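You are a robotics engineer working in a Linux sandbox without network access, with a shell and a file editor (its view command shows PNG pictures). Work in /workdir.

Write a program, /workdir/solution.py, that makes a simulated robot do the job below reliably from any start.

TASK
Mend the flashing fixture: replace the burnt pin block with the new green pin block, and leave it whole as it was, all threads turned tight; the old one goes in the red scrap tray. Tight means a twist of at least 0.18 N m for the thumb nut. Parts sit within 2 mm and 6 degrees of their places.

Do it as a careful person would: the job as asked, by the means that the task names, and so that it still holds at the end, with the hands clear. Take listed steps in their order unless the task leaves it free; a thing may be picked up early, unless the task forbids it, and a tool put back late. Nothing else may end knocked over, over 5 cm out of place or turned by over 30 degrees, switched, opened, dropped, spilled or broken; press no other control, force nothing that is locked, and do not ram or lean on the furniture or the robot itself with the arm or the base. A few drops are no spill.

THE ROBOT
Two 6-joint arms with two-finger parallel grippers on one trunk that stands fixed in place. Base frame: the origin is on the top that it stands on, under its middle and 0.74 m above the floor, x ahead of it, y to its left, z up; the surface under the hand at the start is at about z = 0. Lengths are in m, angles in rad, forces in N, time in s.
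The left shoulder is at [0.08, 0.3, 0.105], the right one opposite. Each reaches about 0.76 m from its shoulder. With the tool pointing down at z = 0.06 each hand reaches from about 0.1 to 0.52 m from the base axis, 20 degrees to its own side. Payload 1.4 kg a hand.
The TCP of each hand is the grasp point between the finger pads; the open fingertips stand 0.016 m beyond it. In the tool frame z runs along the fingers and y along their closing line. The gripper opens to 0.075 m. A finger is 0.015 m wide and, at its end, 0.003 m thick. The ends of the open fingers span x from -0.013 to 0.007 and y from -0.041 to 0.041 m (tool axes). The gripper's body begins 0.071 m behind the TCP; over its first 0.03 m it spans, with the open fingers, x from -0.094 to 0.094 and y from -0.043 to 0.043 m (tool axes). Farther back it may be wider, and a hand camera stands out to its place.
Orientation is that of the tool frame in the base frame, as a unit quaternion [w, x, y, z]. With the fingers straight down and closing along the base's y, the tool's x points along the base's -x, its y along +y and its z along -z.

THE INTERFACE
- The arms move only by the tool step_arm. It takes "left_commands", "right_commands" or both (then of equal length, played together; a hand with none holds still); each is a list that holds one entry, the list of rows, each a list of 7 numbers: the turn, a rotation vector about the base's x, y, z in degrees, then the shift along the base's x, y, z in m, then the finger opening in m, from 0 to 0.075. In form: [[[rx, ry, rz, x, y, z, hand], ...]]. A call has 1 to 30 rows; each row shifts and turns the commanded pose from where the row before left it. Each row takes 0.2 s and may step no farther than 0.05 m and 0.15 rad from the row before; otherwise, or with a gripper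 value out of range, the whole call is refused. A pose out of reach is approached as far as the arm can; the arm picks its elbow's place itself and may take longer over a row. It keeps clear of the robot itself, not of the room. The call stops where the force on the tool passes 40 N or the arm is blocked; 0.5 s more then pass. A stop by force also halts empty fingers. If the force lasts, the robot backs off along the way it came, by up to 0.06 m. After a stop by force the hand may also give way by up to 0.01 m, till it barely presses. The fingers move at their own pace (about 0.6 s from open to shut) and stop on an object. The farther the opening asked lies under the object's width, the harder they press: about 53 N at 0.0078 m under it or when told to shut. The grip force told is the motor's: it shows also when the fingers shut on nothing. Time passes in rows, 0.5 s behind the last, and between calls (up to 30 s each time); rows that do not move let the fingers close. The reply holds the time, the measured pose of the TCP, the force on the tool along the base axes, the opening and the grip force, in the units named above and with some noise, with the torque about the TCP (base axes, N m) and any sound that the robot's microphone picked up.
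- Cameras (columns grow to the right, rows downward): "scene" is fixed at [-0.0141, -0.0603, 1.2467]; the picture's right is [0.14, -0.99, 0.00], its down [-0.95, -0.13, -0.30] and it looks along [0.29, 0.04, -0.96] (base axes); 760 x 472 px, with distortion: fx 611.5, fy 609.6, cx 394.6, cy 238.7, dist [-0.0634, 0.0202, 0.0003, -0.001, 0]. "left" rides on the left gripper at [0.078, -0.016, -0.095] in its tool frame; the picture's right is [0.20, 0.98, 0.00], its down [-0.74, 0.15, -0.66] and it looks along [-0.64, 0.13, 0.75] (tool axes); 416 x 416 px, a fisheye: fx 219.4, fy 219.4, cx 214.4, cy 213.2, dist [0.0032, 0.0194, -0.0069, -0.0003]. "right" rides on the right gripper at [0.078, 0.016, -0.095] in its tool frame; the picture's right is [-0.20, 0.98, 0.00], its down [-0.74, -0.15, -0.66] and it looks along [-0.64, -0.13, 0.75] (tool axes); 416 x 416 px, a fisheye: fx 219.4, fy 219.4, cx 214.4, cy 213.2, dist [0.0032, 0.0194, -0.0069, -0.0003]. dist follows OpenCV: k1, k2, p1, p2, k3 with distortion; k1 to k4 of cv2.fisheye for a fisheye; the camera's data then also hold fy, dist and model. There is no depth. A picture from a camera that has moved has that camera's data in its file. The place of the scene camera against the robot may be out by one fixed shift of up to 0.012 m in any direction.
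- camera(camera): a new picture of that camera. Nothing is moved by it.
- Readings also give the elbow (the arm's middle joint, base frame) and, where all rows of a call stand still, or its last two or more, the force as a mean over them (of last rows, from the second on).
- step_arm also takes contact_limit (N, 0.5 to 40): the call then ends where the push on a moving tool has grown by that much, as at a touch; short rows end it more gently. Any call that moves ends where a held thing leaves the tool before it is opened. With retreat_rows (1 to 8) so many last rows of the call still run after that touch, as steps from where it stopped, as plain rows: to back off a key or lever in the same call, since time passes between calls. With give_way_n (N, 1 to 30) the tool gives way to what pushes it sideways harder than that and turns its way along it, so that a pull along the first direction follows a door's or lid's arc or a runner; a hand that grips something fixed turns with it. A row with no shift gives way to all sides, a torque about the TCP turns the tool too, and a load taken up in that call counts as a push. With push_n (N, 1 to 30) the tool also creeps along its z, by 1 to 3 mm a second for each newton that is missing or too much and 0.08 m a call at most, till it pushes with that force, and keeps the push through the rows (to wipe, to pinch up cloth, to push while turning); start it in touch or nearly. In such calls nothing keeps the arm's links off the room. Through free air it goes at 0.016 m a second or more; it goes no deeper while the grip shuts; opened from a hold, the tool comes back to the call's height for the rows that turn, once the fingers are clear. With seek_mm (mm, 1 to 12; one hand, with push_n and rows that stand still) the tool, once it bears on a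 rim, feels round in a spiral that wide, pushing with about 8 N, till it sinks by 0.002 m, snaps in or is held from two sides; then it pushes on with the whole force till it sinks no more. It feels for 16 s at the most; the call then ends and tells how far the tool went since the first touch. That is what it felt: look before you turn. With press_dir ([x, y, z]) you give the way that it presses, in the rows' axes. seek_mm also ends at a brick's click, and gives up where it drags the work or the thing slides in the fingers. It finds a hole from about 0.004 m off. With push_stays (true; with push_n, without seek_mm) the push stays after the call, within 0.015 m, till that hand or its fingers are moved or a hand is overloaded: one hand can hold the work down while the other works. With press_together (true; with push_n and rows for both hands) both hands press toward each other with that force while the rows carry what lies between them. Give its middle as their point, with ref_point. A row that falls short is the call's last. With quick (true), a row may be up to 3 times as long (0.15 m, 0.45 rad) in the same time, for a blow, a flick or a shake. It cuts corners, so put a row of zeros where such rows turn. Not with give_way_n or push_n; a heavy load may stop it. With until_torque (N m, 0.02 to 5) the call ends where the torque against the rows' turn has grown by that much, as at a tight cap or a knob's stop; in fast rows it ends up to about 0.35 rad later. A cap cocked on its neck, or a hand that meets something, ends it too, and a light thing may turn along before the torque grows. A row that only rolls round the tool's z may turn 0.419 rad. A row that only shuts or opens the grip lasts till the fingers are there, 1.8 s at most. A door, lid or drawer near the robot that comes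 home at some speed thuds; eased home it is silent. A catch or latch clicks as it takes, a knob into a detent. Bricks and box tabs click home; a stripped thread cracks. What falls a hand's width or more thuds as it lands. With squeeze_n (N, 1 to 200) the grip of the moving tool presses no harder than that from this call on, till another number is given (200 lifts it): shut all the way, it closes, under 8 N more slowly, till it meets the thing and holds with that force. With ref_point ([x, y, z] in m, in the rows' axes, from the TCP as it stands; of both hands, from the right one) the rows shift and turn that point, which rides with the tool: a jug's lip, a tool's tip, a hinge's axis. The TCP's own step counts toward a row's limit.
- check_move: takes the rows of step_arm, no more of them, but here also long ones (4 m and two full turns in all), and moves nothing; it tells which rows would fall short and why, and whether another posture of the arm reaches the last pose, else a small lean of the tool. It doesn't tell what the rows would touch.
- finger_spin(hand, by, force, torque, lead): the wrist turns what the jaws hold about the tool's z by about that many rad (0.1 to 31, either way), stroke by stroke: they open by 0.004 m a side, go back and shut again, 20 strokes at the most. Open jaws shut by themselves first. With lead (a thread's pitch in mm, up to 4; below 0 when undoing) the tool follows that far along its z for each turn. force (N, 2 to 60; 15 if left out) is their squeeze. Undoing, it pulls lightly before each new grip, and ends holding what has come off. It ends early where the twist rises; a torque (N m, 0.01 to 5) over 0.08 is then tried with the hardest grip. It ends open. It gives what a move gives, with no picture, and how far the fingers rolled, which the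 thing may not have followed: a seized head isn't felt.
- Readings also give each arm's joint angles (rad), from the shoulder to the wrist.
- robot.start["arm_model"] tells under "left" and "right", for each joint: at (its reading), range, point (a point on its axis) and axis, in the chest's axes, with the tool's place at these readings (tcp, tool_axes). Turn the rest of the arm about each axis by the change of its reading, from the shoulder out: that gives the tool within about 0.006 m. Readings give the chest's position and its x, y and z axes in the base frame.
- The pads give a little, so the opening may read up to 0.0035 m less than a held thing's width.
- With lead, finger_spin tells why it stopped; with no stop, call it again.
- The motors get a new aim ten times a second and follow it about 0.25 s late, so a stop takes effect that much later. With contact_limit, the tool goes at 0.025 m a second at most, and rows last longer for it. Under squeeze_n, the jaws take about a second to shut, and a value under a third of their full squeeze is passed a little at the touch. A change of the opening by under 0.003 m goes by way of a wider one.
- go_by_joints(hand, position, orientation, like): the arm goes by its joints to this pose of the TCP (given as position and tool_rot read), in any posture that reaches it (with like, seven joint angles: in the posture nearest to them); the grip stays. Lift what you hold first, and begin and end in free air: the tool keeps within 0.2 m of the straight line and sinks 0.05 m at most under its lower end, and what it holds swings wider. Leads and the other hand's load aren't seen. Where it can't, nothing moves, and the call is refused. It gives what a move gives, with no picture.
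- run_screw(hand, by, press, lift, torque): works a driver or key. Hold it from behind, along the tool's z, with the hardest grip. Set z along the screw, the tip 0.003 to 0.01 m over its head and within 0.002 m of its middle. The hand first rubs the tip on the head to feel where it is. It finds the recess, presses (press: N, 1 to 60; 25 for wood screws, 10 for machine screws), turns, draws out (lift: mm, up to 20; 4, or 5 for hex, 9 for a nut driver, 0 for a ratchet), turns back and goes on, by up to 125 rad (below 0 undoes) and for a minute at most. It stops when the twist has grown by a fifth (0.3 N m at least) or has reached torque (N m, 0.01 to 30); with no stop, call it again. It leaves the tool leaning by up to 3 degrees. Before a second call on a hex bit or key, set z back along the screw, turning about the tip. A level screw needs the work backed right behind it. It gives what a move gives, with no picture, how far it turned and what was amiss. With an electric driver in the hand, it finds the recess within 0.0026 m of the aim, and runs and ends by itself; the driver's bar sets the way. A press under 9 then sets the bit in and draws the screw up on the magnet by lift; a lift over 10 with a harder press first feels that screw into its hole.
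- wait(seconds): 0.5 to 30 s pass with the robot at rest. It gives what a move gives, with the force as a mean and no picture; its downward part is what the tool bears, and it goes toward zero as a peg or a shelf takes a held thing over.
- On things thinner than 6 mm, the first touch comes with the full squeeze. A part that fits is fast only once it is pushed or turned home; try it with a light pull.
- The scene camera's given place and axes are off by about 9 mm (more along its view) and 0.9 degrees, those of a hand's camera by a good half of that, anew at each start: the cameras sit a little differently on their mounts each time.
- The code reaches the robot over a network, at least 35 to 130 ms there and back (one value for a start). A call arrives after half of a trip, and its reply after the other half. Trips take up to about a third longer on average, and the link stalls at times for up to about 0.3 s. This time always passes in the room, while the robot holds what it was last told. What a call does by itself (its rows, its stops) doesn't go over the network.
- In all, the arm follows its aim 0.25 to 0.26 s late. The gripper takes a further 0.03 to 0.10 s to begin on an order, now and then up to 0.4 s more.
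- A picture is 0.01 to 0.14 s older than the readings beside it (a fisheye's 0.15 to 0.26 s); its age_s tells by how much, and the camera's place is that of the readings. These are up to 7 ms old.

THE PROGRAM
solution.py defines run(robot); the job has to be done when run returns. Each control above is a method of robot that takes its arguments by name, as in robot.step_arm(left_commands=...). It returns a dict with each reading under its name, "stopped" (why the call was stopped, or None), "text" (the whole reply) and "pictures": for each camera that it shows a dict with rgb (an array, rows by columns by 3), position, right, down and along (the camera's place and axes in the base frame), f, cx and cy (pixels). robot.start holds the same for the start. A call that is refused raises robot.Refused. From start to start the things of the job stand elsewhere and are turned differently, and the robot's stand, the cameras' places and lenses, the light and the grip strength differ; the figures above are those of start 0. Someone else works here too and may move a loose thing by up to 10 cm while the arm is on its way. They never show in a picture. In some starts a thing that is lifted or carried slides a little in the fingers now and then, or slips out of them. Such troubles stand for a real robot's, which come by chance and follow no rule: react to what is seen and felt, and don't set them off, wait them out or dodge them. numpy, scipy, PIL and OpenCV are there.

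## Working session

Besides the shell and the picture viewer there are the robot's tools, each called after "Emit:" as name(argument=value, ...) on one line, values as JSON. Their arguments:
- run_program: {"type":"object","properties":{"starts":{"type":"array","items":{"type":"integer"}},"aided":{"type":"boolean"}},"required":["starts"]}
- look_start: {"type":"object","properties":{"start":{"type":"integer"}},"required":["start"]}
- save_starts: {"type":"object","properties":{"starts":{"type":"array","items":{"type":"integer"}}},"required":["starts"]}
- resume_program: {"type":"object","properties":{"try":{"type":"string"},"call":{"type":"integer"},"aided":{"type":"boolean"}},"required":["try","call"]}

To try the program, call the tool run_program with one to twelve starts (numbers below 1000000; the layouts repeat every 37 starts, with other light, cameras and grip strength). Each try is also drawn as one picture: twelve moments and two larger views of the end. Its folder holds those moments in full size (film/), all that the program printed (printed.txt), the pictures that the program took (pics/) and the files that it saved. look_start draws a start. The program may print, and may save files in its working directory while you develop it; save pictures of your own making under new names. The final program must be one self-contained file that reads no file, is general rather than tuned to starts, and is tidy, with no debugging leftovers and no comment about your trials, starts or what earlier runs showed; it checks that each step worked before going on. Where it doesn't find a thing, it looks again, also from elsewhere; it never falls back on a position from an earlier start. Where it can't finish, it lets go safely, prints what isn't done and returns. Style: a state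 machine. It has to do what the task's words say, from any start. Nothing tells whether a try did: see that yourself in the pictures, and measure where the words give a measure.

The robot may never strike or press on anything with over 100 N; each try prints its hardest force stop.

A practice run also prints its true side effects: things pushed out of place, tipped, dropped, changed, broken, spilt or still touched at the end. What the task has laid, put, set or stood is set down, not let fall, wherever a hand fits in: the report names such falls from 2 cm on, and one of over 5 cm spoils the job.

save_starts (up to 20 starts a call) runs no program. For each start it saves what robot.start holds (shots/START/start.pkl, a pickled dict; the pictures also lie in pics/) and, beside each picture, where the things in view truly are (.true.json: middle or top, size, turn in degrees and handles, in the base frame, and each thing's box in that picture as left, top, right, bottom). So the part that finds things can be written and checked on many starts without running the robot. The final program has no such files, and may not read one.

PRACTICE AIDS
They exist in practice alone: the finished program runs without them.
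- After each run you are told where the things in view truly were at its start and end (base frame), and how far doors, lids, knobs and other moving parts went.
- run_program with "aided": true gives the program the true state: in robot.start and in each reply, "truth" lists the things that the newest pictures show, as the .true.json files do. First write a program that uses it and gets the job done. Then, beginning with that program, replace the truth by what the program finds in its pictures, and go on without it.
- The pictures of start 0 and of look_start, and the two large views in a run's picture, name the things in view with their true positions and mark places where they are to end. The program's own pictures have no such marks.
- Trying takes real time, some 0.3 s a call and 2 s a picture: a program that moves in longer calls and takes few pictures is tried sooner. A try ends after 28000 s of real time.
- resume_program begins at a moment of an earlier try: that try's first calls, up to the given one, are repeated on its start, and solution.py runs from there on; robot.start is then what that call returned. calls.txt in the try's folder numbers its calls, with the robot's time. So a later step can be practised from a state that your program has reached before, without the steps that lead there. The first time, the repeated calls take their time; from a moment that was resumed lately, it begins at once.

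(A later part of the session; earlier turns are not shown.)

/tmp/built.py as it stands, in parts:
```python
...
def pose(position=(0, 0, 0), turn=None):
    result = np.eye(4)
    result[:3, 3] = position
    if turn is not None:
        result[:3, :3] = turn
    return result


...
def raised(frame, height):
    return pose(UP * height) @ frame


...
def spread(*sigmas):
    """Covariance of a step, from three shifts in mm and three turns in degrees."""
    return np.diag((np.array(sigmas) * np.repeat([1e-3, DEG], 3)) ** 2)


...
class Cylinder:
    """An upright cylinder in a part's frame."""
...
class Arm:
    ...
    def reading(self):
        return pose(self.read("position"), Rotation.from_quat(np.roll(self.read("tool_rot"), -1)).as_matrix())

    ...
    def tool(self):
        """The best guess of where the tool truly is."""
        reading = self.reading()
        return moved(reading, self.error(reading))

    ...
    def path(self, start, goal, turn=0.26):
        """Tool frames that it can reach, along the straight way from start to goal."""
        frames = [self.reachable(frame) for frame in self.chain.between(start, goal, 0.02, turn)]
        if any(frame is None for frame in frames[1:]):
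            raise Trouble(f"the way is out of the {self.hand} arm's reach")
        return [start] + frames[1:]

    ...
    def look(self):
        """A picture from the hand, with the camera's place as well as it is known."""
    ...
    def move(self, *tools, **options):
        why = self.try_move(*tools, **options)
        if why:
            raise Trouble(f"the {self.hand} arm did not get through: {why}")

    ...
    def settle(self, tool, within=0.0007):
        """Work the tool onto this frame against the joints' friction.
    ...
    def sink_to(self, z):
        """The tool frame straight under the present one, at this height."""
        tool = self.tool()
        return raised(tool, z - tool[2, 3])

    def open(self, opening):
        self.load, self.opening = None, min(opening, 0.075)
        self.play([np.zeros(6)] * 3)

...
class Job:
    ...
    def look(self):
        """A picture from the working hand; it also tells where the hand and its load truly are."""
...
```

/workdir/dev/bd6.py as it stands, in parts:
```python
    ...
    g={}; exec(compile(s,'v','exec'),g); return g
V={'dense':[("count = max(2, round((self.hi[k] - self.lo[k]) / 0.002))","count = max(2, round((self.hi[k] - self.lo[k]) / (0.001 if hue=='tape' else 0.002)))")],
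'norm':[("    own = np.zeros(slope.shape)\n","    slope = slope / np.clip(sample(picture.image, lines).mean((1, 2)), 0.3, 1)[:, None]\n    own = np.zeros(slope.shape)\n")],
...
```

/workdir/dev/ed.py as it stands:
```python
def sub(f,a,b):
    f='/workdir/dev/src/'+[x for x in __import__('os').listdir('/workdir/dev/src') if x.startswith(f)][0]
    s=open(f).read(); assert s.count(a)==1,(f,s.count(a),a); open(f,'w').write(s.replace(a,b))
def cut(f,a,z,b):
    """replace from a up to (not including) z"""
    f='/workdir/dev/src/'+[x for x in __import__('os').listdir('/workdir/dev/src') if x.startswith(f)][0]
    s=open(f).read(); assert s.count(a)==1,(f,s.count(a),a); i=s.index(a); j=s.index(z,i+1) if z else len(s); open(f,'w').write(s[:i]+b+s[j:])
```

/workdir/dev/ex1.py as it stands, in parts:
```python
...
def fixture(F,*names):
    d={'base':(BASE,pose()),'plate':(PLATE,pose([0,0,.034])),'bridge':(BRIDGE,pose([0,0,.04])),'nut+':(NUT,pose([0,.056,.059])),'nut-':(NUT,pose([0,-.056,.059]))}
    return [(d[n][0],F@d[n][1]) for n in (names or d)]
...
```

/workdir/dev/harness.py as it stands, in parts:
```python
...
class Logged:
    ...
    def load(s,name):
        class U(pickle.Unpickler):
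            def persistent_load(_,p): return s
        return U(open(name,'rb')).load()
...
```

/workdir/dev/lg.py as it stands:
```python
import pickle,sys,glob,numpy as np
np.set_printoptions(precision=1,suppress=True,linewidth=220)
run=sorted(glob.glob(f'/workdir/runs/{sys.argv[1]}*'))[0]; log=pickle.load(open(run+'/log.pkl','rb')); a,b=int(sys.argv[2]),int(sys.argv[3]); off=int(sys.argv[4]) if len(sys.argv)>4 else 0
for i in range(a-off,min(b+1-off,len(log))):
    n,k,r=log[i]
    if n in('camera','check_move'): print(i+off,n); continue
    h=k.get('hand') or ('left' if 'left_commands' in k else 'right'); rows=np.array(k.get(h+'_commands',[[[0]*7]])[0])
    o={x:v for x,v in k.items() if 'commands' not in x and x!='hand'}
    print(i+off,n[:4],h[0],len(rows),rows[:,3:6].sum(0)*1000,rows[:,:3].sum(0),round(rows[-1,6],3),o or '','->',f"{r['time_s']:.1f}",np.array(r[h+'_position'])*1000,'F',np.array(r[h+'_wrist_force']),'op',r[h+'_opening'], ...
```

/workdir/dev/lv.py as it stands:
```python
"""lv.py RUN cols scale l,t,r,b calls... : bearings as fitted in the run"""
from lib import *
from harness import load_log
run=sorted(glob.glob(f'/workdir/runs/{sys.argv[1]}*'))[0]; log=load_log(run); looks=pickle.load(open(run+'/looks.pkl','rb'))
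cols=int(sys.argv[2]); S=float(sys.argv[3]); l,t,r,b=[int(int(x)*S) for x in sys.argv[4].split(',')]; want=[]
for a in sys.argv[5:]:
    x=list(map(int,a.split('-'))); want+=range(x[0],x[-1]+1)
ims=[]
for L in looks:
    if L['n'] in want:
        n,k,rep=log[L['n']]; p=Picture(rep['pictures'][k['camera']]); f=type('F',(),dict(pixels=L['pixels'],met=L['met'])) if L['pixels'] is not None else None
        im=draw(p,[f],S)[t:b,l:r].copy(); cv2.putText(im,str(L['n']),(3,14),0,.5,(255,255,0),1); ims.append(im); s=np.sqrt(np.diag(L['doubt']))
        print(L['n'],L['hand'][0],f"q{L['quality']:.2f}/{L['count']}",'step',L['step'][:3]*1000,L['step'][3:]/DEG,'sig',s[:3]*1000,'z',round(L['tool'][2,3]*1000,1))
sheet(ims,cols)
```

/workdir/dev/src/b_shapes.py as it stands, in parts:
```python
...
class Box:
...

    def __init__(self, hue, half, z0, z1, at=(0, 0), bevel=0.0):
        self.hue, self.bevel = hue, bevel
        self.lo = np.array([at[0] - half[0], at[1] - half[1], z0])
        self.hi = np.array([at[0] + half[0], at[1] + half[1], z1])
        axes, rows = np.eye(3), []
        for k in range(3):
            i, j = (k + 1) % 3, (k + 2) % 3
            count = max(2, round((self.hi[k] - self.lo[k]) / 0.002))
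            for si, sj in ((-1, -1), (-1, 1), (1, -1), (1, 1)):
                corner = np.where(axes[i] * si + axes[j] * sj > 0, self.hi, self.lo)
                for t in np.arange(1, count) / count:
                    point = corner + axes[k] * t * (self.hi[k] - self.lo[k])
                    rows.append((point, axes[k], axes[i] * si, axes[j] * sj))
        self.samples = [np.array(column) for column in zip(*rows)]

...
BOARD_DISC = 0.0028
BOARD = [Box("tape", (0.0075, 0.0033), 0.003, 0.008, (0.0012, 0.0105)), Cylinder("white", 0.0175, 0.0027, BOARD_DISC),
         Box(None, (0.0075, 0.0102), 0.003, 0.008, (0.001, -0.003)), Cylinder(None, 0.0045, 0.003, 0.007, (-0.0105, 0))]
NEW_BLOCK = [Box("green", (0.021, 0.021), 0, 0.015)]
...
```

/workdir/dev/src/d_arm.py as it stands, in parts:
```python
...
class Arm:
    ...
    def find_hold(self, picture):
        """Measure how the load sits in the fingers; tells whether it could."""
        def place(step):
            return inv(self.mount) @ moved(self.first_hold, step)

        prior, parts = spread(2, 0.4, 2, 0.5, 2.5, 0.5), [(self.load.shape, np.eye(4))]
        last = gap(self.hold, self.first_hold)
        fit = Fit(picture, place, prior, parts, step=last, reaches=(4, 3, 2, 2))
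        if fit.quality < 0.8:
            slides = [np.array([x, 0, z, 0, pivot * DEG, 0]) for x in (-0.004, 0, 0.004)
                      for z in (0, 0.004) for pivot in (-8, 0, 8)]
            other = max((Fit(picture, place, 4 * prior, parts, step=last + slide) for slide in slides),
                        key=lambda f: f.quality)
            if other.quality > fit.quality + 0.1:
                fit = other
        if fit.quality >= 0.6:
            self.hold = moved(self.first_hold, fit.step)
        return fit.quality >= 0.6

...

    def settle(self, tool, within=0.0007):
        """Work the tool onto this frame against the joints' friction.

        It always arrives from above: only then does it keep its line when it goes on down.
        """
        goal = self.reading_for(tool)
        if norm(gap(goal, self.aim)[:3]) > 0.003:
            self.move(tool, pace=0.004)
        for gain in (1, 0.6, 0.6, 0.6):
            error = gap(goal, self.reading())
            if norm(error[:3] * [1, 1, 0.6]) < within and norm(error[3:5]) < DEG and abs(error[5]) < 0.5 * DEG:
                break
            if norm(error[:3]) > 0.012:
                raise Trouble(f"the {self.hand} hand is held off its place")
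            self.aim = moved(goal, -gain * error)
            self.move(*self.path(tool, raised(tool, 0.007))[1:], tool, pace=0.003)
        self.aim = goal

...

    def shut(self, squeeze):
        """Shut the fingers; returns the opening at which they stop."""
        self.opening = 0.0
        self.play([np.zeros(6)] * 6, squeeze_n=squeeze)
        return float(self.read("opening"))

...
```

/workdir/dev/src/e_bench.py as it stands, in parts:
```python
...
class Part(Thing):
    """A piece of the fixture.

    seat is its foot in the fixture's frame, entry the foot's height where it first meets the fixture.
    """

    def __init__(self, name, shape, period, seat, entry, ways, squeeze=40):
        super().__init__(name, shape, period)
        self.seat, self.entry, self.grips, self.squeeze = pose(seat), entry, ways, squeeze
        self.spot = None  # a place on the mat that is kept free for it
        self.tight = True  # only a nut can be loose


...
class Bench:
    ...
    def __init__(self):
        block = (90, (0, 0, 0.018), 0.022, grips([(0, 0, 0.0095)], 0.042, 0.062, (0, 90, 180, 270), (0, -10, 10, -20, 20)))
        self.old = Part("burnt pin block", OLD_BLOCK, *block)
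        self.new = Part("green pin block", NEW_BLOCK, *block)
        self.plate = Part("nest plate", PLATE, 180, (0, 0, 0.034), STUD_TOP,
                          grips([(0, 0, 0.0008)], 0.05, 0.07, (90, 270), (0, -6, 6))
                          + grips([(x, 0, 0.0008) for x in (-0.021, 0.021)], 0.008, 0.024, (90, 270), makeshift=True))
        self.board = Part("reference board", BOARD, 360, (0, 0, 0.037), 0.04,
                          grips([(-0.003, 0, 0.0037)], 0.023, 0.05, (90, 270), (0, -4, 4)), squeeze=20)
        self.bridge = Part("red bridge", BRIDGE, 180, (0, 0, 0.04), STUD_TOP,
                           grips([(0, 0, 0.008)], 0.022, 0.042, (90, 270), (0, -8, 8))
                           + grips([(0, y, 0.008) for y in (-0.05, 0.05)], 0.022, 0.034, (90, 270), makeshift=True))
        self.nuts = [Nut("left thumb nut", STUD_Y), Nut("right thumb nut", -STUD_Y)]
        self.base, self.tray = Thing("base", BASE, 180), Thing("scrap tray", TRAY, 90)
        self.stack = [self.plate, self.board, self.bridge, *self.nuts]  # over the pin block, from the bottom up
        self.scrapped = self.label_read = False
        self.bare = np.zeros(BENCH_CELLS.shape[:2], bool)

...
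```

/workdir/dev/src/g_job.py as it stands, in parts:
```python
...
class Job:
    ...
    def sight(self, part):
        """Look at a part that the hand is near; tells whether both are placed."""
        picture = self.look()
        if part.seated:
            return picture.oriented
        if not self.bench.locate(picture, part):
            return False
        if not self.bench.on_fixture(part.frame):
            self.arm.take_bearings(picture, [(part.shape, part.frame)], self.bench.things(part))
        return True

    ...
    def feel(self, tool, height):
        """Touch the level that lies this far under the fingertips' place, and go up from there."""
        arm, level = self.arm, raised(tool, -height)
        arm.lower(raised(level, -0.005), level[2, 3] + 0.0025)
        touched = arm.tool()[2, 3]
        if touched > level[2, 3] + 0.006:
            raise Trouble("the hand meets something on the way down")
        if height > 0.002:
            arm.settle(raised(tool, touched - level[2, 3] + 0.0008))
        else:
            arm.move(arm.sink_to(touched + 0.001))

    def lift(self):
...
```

```bash
cd /workdir/dev; cp -r src src_bak6; python - <<'E'
from ed import *
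sub('b_','''    def __init__(self, hue, half, z0, z1, at=(0, 0), bevel=0.0):''','''    def __init__(self, hue, half, z0, z1, at=(0, 0), bevel=0.0, spacing=0.002):''')
sub('b_','round((self.hi[k] - self.lo[k]) / 0.002))','round((self.hi[k] - self.lo[k]) / spacing))')
sub('b_','''BOARD = [Box("tape", (0.0075, 0.0033), 0.003, 0.008, (0.0012, 0.0105)), Cylinder("white", 0.0175, 0.0027, BOARD_DISC),
''','''BOARD = [Box("tape", (0.0075, 0.0033), 0.003, 0.008, (0.0012, 0.0105), spacing=0.001),
         Cylinder("white", 0.0175, 0.0027, BOARD_DISC),
''')
sub('d_','prior, parts = spread(2, 0.4, 2, 0.5, 2.5, 0.5), [','prior, parts = spread(2, 0.4, 2, 0.5, 2.5, self.load.twist), [')
sub('e_','''    seat is its foot in the fixture's frame, entry the foot's height where it first meets the fixture.
    """

    def __init__(self, name, shape, period, seat, entry, ways, squeeze=40):
        super().__init__(name, shape, period)
        self.seat, self.entry, self.grips, self.squeeze = pose(seat), entry, ways, squeeze
''','''    seat is its foot in the fixture's frame, entry the foot's height where it first meets the fixture,
    twist the degrees by which it may sit askew between the fingers.
    """

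    def __init__(self, name, shape, period, seat, entry, ways, squeeze=40, twist=0.5):
        super().__init__(name, shape, period)
        self.seat, self.entry, self.grips, self.squeeze, self.twist = pose(seat), entry, ways, squeeze, twist
''')
sub('e_','(0, -4, 4)), squeeze=20)','(0, -4, 4)), squeeze=20, twist=3)')
sub('g_','''        if height > 0.002:
            arm.settle(raised(tool, touched - level[2, 3] + 0.0008))
        else:
            arm.move(arm.sink_to(touched + 0.001))
''','''        if height <= 0.002:
            return arm.move(arm.sink_to(touched + 0.001))
        for _ in range(4):
            arm.settle(raised(tool, touched - level[2, 3] + 0.0022))
            arm.loosen()
            if 0.0007 < arm.tool()[2, 3] - touched - height < 0.0025:
                return
''')
sub('d_','''    def shut(self, squeeze):''','''    def loosen(self):
        """Work the fingers: that frees the joints, and the hand sinks to where it will be when they shut."""
        for change in (-0.008, 0.008):
            self.open(self.opening + change)

    def shut(self, squeeze):''')
E
grep -n "^[a-z]" ../runs/027_start{42,59,1}/trace.txt | cut -c1-200; grep -B6 -A6 "does not show under" ../runs/027_start42/trace.txt | cut -c1-160;  grep -B4 -A8 "held off" ../runs/027_start59/trace.txt | cut -c1-160; grep -B3 -A5 "out of reach" ../runs/027_start59/trace.txt | cut -c1-160
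```

```text
../runs/027_start42/trace.txt:34:pick, green pin block: it does not show under the hand
../runs/027_start42/trace.txt:60:seat, reference board: it stays 0.0035 m from its place
../runs/027_start59/trace.txt:10:unscrew, left thumb nut: the left hand is held off its place
../runs/027_start59/trace.txt:17:pick, red bridge: the left arm did not get through: out of reach
../runs/027_start59/trace.txt:63:verify, reference board: it does not sit in its place
../runs/027_start1/trace.txt:43:seat, nest plate: it stays 0.0359 m from its place
[202] pick r burnt pin block 442s/29s [300.0, 40.0, 27.0] y-90.0 t0
[213] grasp r burnt pin block 446s/8s [301.0, 41.0, 35.0] y-90.0 t0
    [223] lower True z-expected -3.6 xy [ 1.18 -1.37]
[216] discard r burnt pin block 463s/36s [394.0, -157.0, 13.0] y-7.0 t0
[226] check r burnt pin block 463s/2s [394.0, -157.0, 13.0] y-7.0 t0
[229] pick l green pin block 472s/6s [327.0, 204.0, 9.0] y120.0 t0
pick, green pin block: it does not show under the hand
[232] pick l green pin block 476s/8s [397.0, 202.0, 9.0] y121.0 t0
[236] recover l green pin block 479s/4s [397.0, 202.0, 9.0] y121.0 t0
[238] check l green pin block 479s/2s [397.0, 202.0, 9.0] y121.0 t0
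[240] pick l green pin block 494s/21s [397.0, 202.0, 9.0] y121.0 t0
[249] grasp l green pin block 498s/83s [397.0, 201.0, 17.0] y121.0 t0
    [257] lower True z-expected -5.2 xy [-1.81 -2.16]
[87] unscrew l right thumb nut 213s/27s [300.0, 96.0, 66.0] y-90.0 t0 [303.0, -19.0, 85.0] y105.0 t1
    [101] lower True z-expected -2.4 xy [-5.95  1.94]
[95] park l right thumb nut 228s/33s [300.0, 96.0, 66.0] y-90.0 t0 [365.0, -74.0, 7.0] y106.0 t0
[104] check l right thumb nut 228s/2s [300.0, 96.0, 66.0] y-90.0 t0 [365.0, -74.0, 7.0] y106.0 t0
unscrew, left thumb nut: the left hand is held off its place
[105] unscrew l left thumb nut 239s/19s [300.0, 96.0, 66.0] y-90.0 t0 [365.0, -74.0, 7.0] y106.0 t0
[110] recover l left thumb nut 242s/6s [300.0, 96.0, 66.0] y-90.0 t0 [365.0, -74.0, 7.0] y106.0 t0
[112] unscrew l left thumb nut 387s/237s [302.0, 91.0, 84.0] y-68.0 t1 [365.0, -74.0, 7.0] y106.0 t0
    [180] lower True z-expected -3.9 xy [-12.67   5.04]
[172] park l left thumb nut 406s/43s [383.0, -28.0, 7.0] y-67.0 t0 [365.0, -74.0, 7.0] y106.0 t0
[183] check l left thumb nut 406s/2s [383.0, -28.0, 7.0] y-67.0 t0 [365.0, -74.0, 7.0] y106.0 t0
pick, red bridge: the left arm did not get through: out of reach
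[185] pick l red bridge 409s/3s [300.0, 40.0, 50.0] y-90.0 t0
    [180] lower True z-expected -3.9 xy [-12.67   5.04]
[172] park l left thumb nut 406s/43s [383.0, -28.0, 7.0] y-67.0 t0 [365.0, -74.0, 7.0] y106.0 t0
[183] check l left thumb nut 406s/2s [383.0, -28.0, 7.0] y-67.0 t0 [365.0, -74.0, 7.0] y106.0 t0
pick, red bridge: the left arm did not get through: out of reach
[185] pick l red bridge 409s/3s [300.0, 40.0, 50.0] y-90.0 t0
[186] recover l red bridge 412s/3s [300.0, 40.0, 50.0] y-90.0 t0
[190] pick r red bridge 439s/37s [300.0, 40.0, 50.0] y-90.0 t0
[203] grasp r red bridge 445s/12s [302.0, 43.0, 88.0] y-90.0 t1
    [211] lower True z-expected -2.8 xy [-0.88  2.15]
```

```bash
cd /workdir/dev; python lg.py 027_start59 95 112 | cut -c1-210; python lg.py 027_start59 173 187 | cut -c1-260; python - <<'E'
import pickle,numpy as np
log=pickle.load(open('/workdir/runs/027_start59/log.pkl','rb'))
for i in (96,98,100,103,106,107,108,109,110,174,176,178,180,182,186):
    if log[i][0]=='step_arm': print(i,log[i][2]['left_joint angles'])
print(log[186][2]['text'][-600:])
print(log[0][2]['arm_model']['left']['range'])
E
```

```text
95 camera
96 step l 10 [ 69.1 -58.8 -42.7] [ 0.5 -0.7  1.4] 0.0  -> 217.6 [367.  -80.6  66.7] F [ 0.5 -0.6  0.7] op 0.0249   
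97 camera
98 step l 5 [  1.2  -0.2 -25.5] [-0.3 -0.2  0.1] 0.0  -> 219.7 [366.1 -79.1  36.9] F [ 2.9 -2.4  0.3] op 0.0249   
99 step l 11 [ -0.1  -0.1 -18. ] [ 0.  0. -0.] 0.0 {'contact_limit': 4} -> 221.0 [364.7 -79.8  35.3] F [-1.8  1.4 -1.9] op 0.0249 stopped in row 4 (left hand): the force on the tool changed by as much as was as
100 step l 9 [  0.   0. -16.] [ 0.  0. -0.] 0.0 {'contact_limit': 4} -> 222.5 [361.7 -77.6  30.1] F [ 1.7 -2.4 -0.1] op 0.0249 stopped in row 5 (left hand): the force on the tool changed by as much as was asked
101 step l 7 [  0.    0.  -10.8] [ 0.  0. -0.] 0.0 {'contact_limit': 4} -> 224.0 [362.1 -78.6  30.8] F [-2.3  2.3 -0.8] op 0.0249 stopped in row 5 (left hand): the force on the tool changed by as much as was as
102 step l 1 [0.  0.  1.2] [0. 0. 0.] 0.0  -> 224.9 [363.4 -79.3  32.3] F [-3.3  3.1 -0.9] op 0.0249   
103 step l 3 [0. 0. 0.] [0. 0. 0.] 0.035  -> 226.3 [362.  -78.   31.1] F [-1.8  1.4 -0.7] op 0.0349   
104 step l 7 [-5.9  2.5 39.1] [1.4 2.  0. ] 0.035  -> 228.3 [359.9 -78.8  68. ] F [ 0.1  1.1 -1.5] op 0.0349   
105 camera
106 step l 30 [-58.6 147.7  34.6] [  -2.4  -14.3 -165.3] 0.046  -> 235.7 [297.2  72.6 105.1] F [ 1.6 -1.1  0.7] op 0.0459   
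107 step l 5 [-7.6 19.4  0.3] [ -0.7  -1.5 -21.6] 0.046  -> 237.4 [289.3  92.4 105.3] F [ 1.7 -2.   1.6] op 0.0459   
108 camera
109 step l 5 [  0.2  -0.2 -25.9] [0.1 0.1 0.2] 0.046  -> 239.2 [285.9  96.   86.4] F [-7.   2.1 19.5] op 0.0454   
110 camera
111 step l 3 [0. 0. 0.] [0. 0. 0.] 0.046  -> 240.6 [285.9  96.   86.5] F [-6.8  1.1 20.3] op 0.0455   
112 step l 6 [-10.3   7.1  31.6] [-0.6 -1.6  0.3] 0.046  -> 242.4 [281.8  96.7 109.9] F [-0.1  0.9 -0.4] op 0.0459   
173 step l 13 [  96.8 -127.5  -41.6] [-0.1 -0.5  2.3] 0.0  -> 392.6 [393.8 -40.5  59. ] F [ 2.1 -2.4 -0.1] op 0.0248   
174 camera
175 step l 5 [  0.8  -1.  -25.1] [-0.9 -0.3 -0.1] 0.0  -> 394.7 [389.2 -37.5  36.8] F [-0.8 -0.9  5.5] op 0.0248   
176 step l 11 [  0.1  -0.  -18. ] [0. 0. 0.] 0.0 {'contact_limit': 4} -> 396.2 [387.5 -36.9  35.1] F [-3.2  1.4 -0.7] op 0.0248 stopped in row 5 (left hand): the force on the tool changed by as much as was asked; the commanded pose now lies on the row's line, 
177 step l 10 [  0.    0.  -17.3] [-0. -0. -0.] 0.0 {'contact_limit': 4} -> 397.7 [387.2 -36.8  34.4] F [-3.1  2.3 -1.1] op 0.0248 stopped in row 4 (left hand): the force on the tool changed by as much as was asked; the commanded pose now lies on the row's lin
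178 step l 10 [  0.    0.  -16.6] [-0. -0. -0.] 0.0 {'contact_limit': 7} -> 399.3 [383.3 -34.4  28.9] F [-1.7  1.3 -2.3] op 0.0248 stopped in row 5 (left hand): the force on the tool changed by as much as was asked; the commanded pose now lies on the row's lin
179 step l 7 [  0.    0.  -11.1] [-0. -0. -0.] 0.0 {'contact_limit': 7} -> 400.6 [382.2 -33.6  27. ] F [-2.6  2.2 -1.5] op 0.0248 stopped in row 4 (left hand): the force on the tool changed by as much as was asked; the commanded pose now lies on the row's line
180 step l 6 [ 0.   0.  -9.2] [-0. -0. -0.] 0.0 {'contact_limit': 7} -> 401.9 [382.5 -34.5  27.5] F [-3.9  3.5 -0.3] op 0.0248 stopped in row 4 (left hand): the force on the tool changed by as much as was asked; the commanded pose now lies on the row's line, a
181 step l 1 [0.  0.  1.2] [0. 0. 0.] 0.0  -> 402.7 [381.7 -34.2  27.2] F [ 2.6 -2.9  3.1] op 0.0248   
182 step l 3 [0. 0. 0.] [0. 0. 0.] 0.035  -> 404.1 [380.6 -34.2  27. ] F [ 1.6 -0.4 -0.3] op 0.0347   
183 step l 8 [-14.8   5.1  38.3] [ 2.8  2.7 -1.5] 0.035  -> 406.3 [369.2 -31.7  68.3] F [-2.8  3.1 -1.3] op 0.0347   
184 camera
185 check_move
186 step l 27 [-85.   68.4  41.6] [  -5.9   -8.7 -150.3] 0.042  -> 409.1 [345.9 -18.4 112.1] F [ 1.1 -0.7  1.6] op 0.0417   
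187 step l 3 [0. 0. 0.] [0. 0. 0.] 0.042  -> 410.3 [346.1 -17.5 112.3] F [-1.3  1.  -0.2] op 0.0417   
96 [0.78, 0.906, 0.0, 0.763, 1.45, 1.506, 1.639]
98 [0.778, 0.904, 0.0, 0.887, 1.346, 1.506, 1.639]
100 [0.784, 0.897, 0.0, 0.923, 1.326, 1.506, 1.641]
103 [0.784, 0.901, 0.0, 0.913, 1.333, 1.504, 1.641]
106 [0.871, 0.237, 0.0, 1.632, 1.227, 1.543, -1.134]
107 [0.855, 0.082, 0.0, 1.812, 1.185, 1.529, -1.546]
109 [0.859, 0.077, 0.0, 1.895, 1.112, 1.532, -1.546]
176 [0.693, 0.801, 0.0, 1.07, 1.278, 1.531, 1.742]
178 [0.695, 0.801, 0.0, 1.094, 1.272, 1.531, 1.744]
180 [0.695, 0.801, 0.0, 1.101, 1.267, 1.529, 1.744]
182 [0.698, 0.798, 0.0, 1.107, 1.267, 1.531, 1.745]
186 [0.73, 0.703, 0.0, 0.927, 1.525, 1.55, 1.34]
roached as far as the arm can: row 7 (row 7: joint 4 at its end (1 is at the shoulder); short by 0.002 m and 0.052 rad)
right_position: [0.3913, -0.2954, 0.1279]
right_tool_rot: [-0.019, -0.025, 0.999, 0.012]
right_wrist_force: [-0.7, -0.2, 0.0]
right_ft_torque: [0.02, 0.03, 0.01]
right_opening: 0.075
right_gripper_force: 0.0
right_joint angles: [0.007, 0.443, 0.0, 1.276, 1.459, 1.548, -0.044]
right_elbow: [0.193, -0.2989, 0.3431]
left joints allow a turn about the tool's z of: [0.0, -0.698]
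chest position: [-0.0, -0.0001, 0.1049]
chest axes: [[1.0, 0.0, 0.0], [0.0, 1.0, 0.0], [0.0, 0.0, 1.0]]
[[-2.58309, 3.01942], [-1.53589, 2.05949], [0.0, 0.0], [0.03491, 3.05433], [-1.53589, 1.53589], [0.03491, 3.10669], [-2.05949, 2.05949]]
```

```bash
cd /workdir/dev; python lv.py 027_start59 4 1 0,0,416,416 95 97 105 108 110 113 114 115 116 174 184; python lg.py 027_start59 113 119 | cut -c1-200;  python lg.py 027_start59 18 24 | cut -c1-200
```

```text
95 l q0.88/397 step [ 0.57 -0.25  0.15] [-0.1  -0.25 -0.02] sig [0.33 0.28 0.54] z 103.6
97 l q0.95/544 step [-1.5  -0.07 -1.22] [ 0.21  0.37 -0.15] sig [0.25 0.3  0.45] z 62.6
105 l q0.95/524 step [ 3.38 -0.31 -1.25] [-0.09 -0.36  0.1 ] sig [0.24 0.3  0.41] z 62.9
105 l q0.97/63 step [0.03 0.07 0.06] [-0.02 -0.03  0.03] sig [0.21 0.24 0.34] z 62.9
108 l q0.94/465 step [-0.18  0.2   0.95] [-0.05 -0.06 -0.25] sig [0.36 0.34 0.49] z 107.2
110 l q0.91/443 step [ 0.14 -0.17  1.51] [-0.23 -0.21  0.05] sig [0.25 0.24 0.44] z 89.8
114 l q0.94/477 step [ 0.22 -0.2  -0.31] [-0.06 -0.05 -0.12] sig [0.29 0.3  0.44] z 107.6
116 l q0.93/432 step [-0.26  0.63 -0.23] [0.11 0.15 0.  ] sig [0.23 0.22 0.39] z 82.9
174 l q0.86/444 step [-0.72  0.99 -1.69] [0.63 0.54 0.06] sig [0.24 0.29 0.46] z 54.3
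184 l q0.86/541 step [ 2.63 -1.88  0.46] [-0.35 -0.25  0.03] sig [0.2  0.26 0.43] z 64.8
184 l q0.95/60 step [0.03 0.04 0.12] [-0.02 -0.04  0.03] sig [0.17 0.23 0.3 ] z 64.9
113 step l 4 [10.1 -6.9 -8. ] [ 0.8  1.8 -0.4] 0.046  -> 243.8 [291.8  89.4 104.8] F [-1.9  1.1 -1.5] op 0.0459   
114 camera
115 step l 5 [ -0.1   0.1 -24.5] [0.  0.  0.1] 0.046  -> 245.6 [289.4  94.   80.4] F [-0.7 -0.4  0.5] op 0.0459   
116 camera
117 step l 8 [ 6.7 -5.3 -1. ] [ 1.2  1.8 -0.6] 0.046  -> 247.9 [296.8  86.2  78.7] F [ 0.7 -0.7  0.9] op 0.0459   
118 step l 7 [-0.4  1.5  0.4] [-0.1 -0.1  0.1] 0.046  -> 249.9 [295.7  89.3  78.1] F [ 0.3 -1.9  0.1] op 0.0459   
119 step l 12 [2.1 1.2 6.1] [  2.1  10.8 199.5] 0.0 {'quick': True, 'squeeze_n': 40} -> 253.6 [298.4  90.9  82.7] F [0.8 0.  0. ] op 0.0243   
18 check_move
19 check_move
20 step r 19 [  84.9 -299.4   12.3] [ -1.4   3.5 -79.5] 0.075  -> 33.8 [ 391.7 -296.3  128.4] F [-1.4  0.  -0.6] op 0.075   
21 step l 30 [ -79.9 -270.1   -1.5] [   0.7   -4.7 -129.5] 0.046  -> 40.5 [306.9  22.5 123.5] F [-1.5  3.2 -1.5] op 0.046   
22 step l 7 [-13.4 -45.7 -16.1] [ -0.4  -0.8 -22.2] 0.046  -> 42.5 [291.3 -19.2 106.3] F [-0.3 -0.1  0.5] op 0.046   
23 camera
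24 step l 5 [  0.6  -1.8 -24.2] [-0.3 -0.3 -0.1] 0.046  -> 44.5 [290.9 -22.8  83.1] F [-0.9  0.2  0.6] op 0.046   
```

View /workdir/v/a.png

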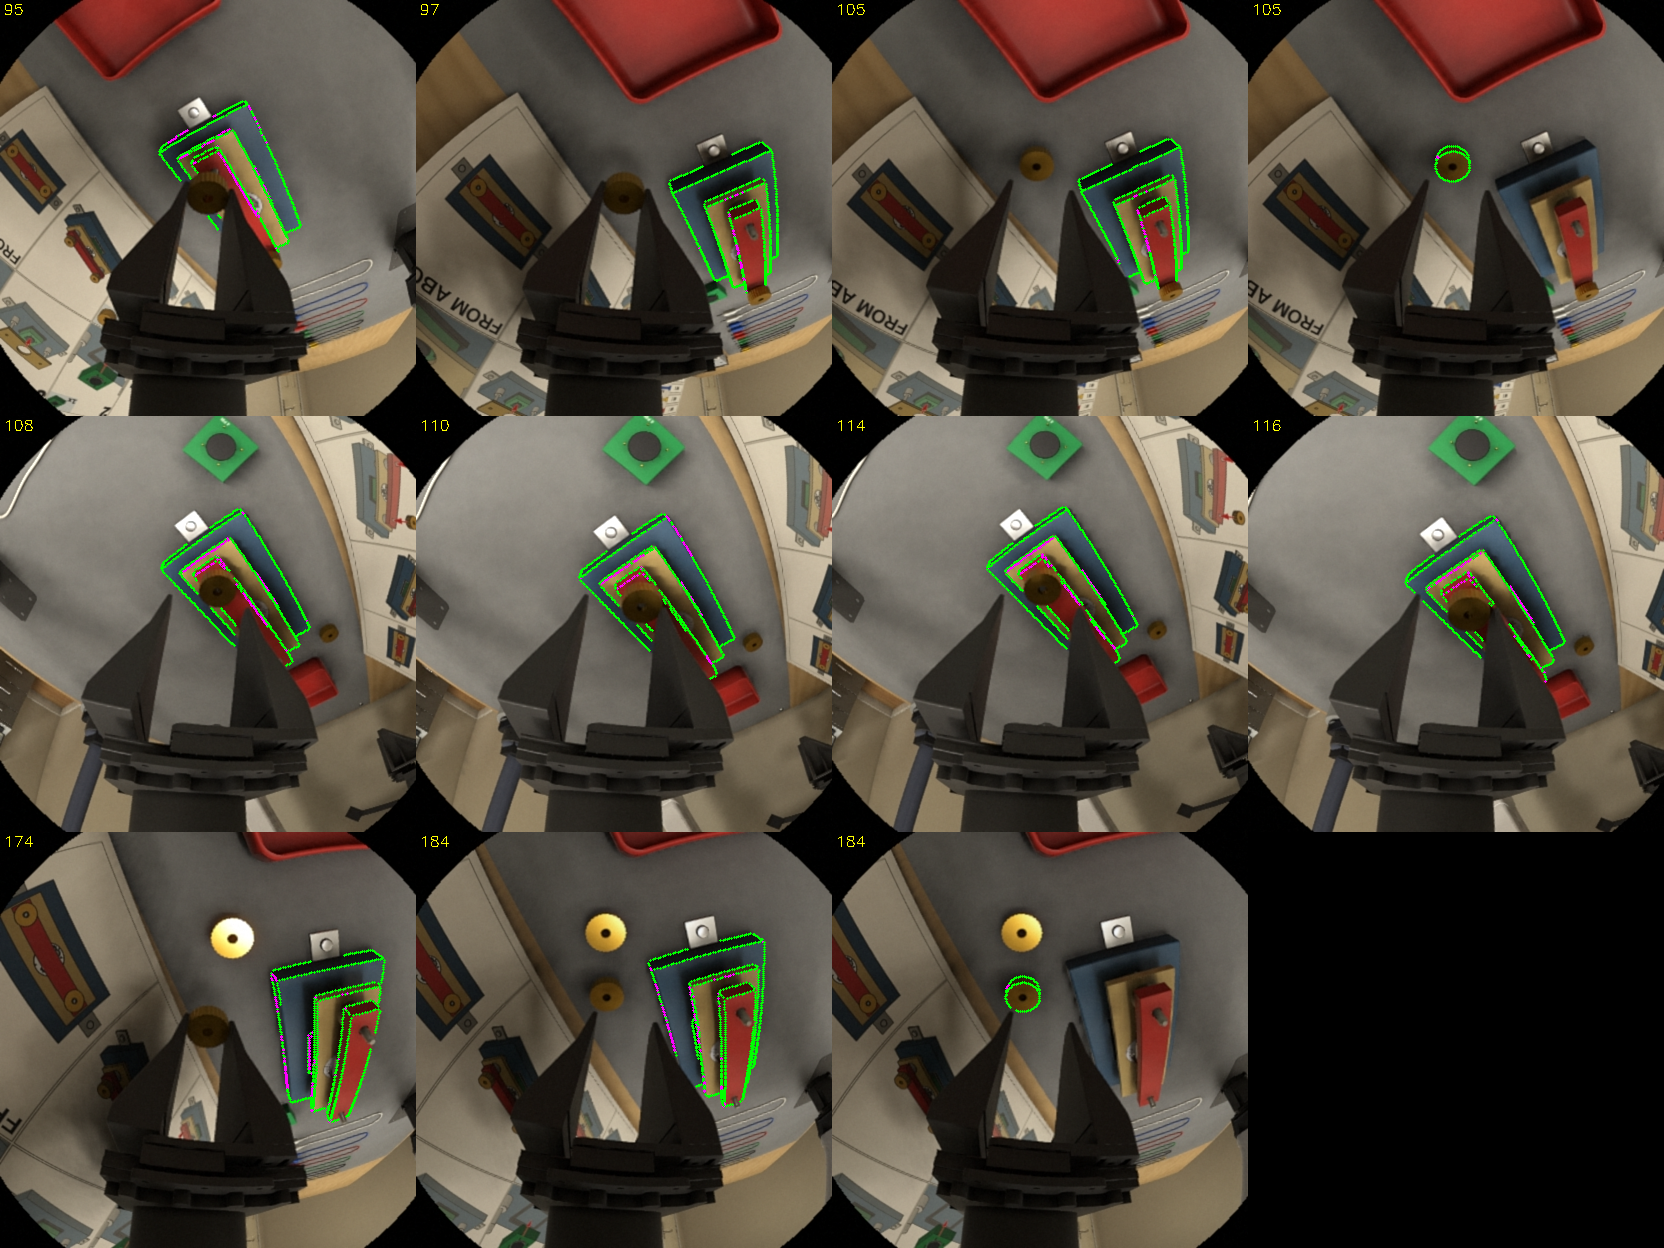

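```bash
cd /workdir/dev; python - <<'E'
from ed import *
sub('g_','''            self.look()
            arm.move(*arm.path(arm.tool(), tool)[1:], pace=0.008)
''','''            self.look()
            arm.trim()
            arm.move(*arm.path(arm.tool(), tool)[1:], pace=0.008)
''')
sub('d_','''    def settle(self, tool, within=0.0007):''','''    def trim(self):
        """Count the next move from where the tool has come to rest, so that its sag is made up for."""
        self.aim = self.reading()

    def settle(self, tool, within=0.0007):''')
E
sed -n 38,49p ../runs/027_start1/trace.txt | cut -c1-200; python lg.py 027_start1 331 356 | cut -c1-170
```

```text
[311] verify l green pin block 612s/9s [300.0, 40.0, 27.0] y-90.0 t0
    [327] lower True z-expected -1.1 xy [ 0.23 -0.23]
[316] pick l nest plate 629s/21s [195.0, 37.0, 3.0] y-91.0 t0
[328] grasp l nest plate 633s/7s [196.0, 34.0, 13.0] y-90.0 t0
    [339] lower True z-expected 34.0 xy [-0.75  2.05]
seat, nest plate: it stays 0.0359 m from its place
[331] seat l nest plate 644s/20s [299.0, 42.0, 73.0] y-90.0 t0
[340] recover l nest plate 646s/2s [300.0, 40.0, 98.0] y-90.0 t0
    [352] lower True z-expected -2.1 xy [0.02 1.45]
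[341] seat l nest plate 666s/31s [300.0, 40.0, 37.0] y-90.0 t0
    [357] seat off [ 0.29 -0.14] -0.2 q1.00 True
[355] verify l nest plate 667s/3s [300.0, 40.0, 37.0] y-90.0 t0
331 camera
332 step l 12 [106.7   5.1  74.4] [ 0.5 -0.4  0.3] 0.0  -> 635.9 [298.6  32.9 105.4] F [-1.5  1.9 -1.9] op 0.049   
333 camera
334 step l 4 [-0.3 -0.3 -9.1] [ 1.8  0.1 -0.2] 0.0  -> 637.4 [297.1  32.5  96.9] F [-0.8  1.9 -0.4] op 0.049   
335 step l 7 [-0.3  1.5 -0.6] [ 0.5  0.4 -0.5] 0.0  -> 639.4 [296.3  33.7  96.4] F [0.4 0.5 0.5] op 0.049   
336 camera
337 step l 26 [  0.3  -1.  -49.3] [ 0. -0. -0.] 0.0 {'contact_limit': 4} -> 641.2 [295.7  35.1  91.1] F [-0.8  0.2  2. ] op 0.049 stopped in row 5 (left hand): the force 
338 step l 24 [  0.    0.  -44.1] [ 0. -0.  0.] 0.0 {'contact_limit': 4} -> 642.5 [295.8  35.2  91.1] F [0.4 0.7 1.6] op 0.049 stopped in row 4 (left hand): the force on 
339 step l 24 [  0.    0.  -44.1] [ 0. -0.  0.] 0.0 {'contact_limit': 7} -> 643.8 [296.   35.5  91. ] F [-1.2  1.1  0.2] op 0.049 stopped in row 3 (left hand): the force 
340 camera
341 step l 5 [-1.3  2.6 24.9] [0.6 0.2 0.4] 0.0  -> 645.5 [297.   35.1 116. ] F [-1.9  2.9 -3. ] op 0.049   
342 step l 4 [ 1.  -1.7 -7.8] [ 0.1 -0.2 -0.3] 0.0  -> 646.9 [295.9  35.6 109.5] F [-0.2  0.7  0.5] op 0.049   
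343 camera
344 step l 5 [  0.4  -0.5 -12.1] [-0.  -0.   0.1] 0.0  -> 648.6 [295.7  34.5  97. ] F [ 0.1 -0.3  0.7] op 0.049   
345 step l 7 [ 1.7 -1.  -1. ] [-0.2 -0.3 -0.1] 0.0  -> 650.6 [298.3  33.8  95.6] F [ 0.1 -0.1  0.7] op 0.049   
346 step l 7 [-0.5 -0.2  0.3] [ 0.  -0.1 -0.2] 0.0  -> 652.5 [297.7  34.1  95.5] F [ 1.3 -1.8  0.2] op 0.049   
347 step l 7 [-0.2 -0.4  0.3] [-0.2  0.   0. ] 0.0  -> 654.5 [297.5  33.9  95.4] F [ 1.4 -1.7  0.5] op 0.049   
348 camera
349 step l 26 [  0.2  -0.7 -49. ] [ 0.  -0.  -0.1] 0.0 {'contact_limit': 4} -> 656.3 [296.9  34.   91.3] F [-0.9  1.1 -0.7] op 0.049 stopped in row 5 (left hand): the for
350 step l 24 [  0.    0.  -44.3] [-0.  0.  0.] 0.0 {'contact_limit': 4} -> 657.3 [297.3  32.9  91. ] F [-1.8  1.1 -1.4] op 0.049 stopped in row 2 (left hand): the force 
351 step l 24 [  0.   0. -44.] [-0.  0.  0.] 0.0 {'contact_limit': 7} -> 662.3 [297.7  34.3  54.8] F [-1.6  2.1 -0.9] op 0.049 stopped in row 22 (left hand): the force on
352 step l 5 [ 0.   0.  -7.8] [-0.  0.  0.] 0.0 {'contact_limit': 7} -> 663.3 [297.6  34.3  54.9] F [-2.1  0.9 -1.2] op 0.049 stopped in row 3 (left hand): the force on t
353 camera
354 step l 1 [0.  0.  1.2] [0. 0. 0.] 0.0  -> 664.3 [297.8  34.   55.7] F [-1.5  1.7 -0.8] op 0.049   
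355 step l 3 [0. 0. 0.] [0. 0. 0.] 0.059  -> 665.6 [297.8  33.8  55.9] F [-2.   0.5  0.1] op 0.059   
356 step l 5 [ 0.1  1.1 29.8] [ 0.  -0.1 -0.2] 0.059  -> 667.2 [298.4  32.9  83. ] F [ 0.2 -0.2 -0.5] op 0.059   
```

```bash
cd /workdir/dev; python -c "import lib" && cat cfg.json && cat ../solution.py
```

```text
{"stop":"sum(job.troubles.values())>=6 or max(job.visits.values())>=9"}
import sys; sys.path.insert(0,'/workdir/dev')
import devrun
def run(robot):
    devrun.go(robot)
```

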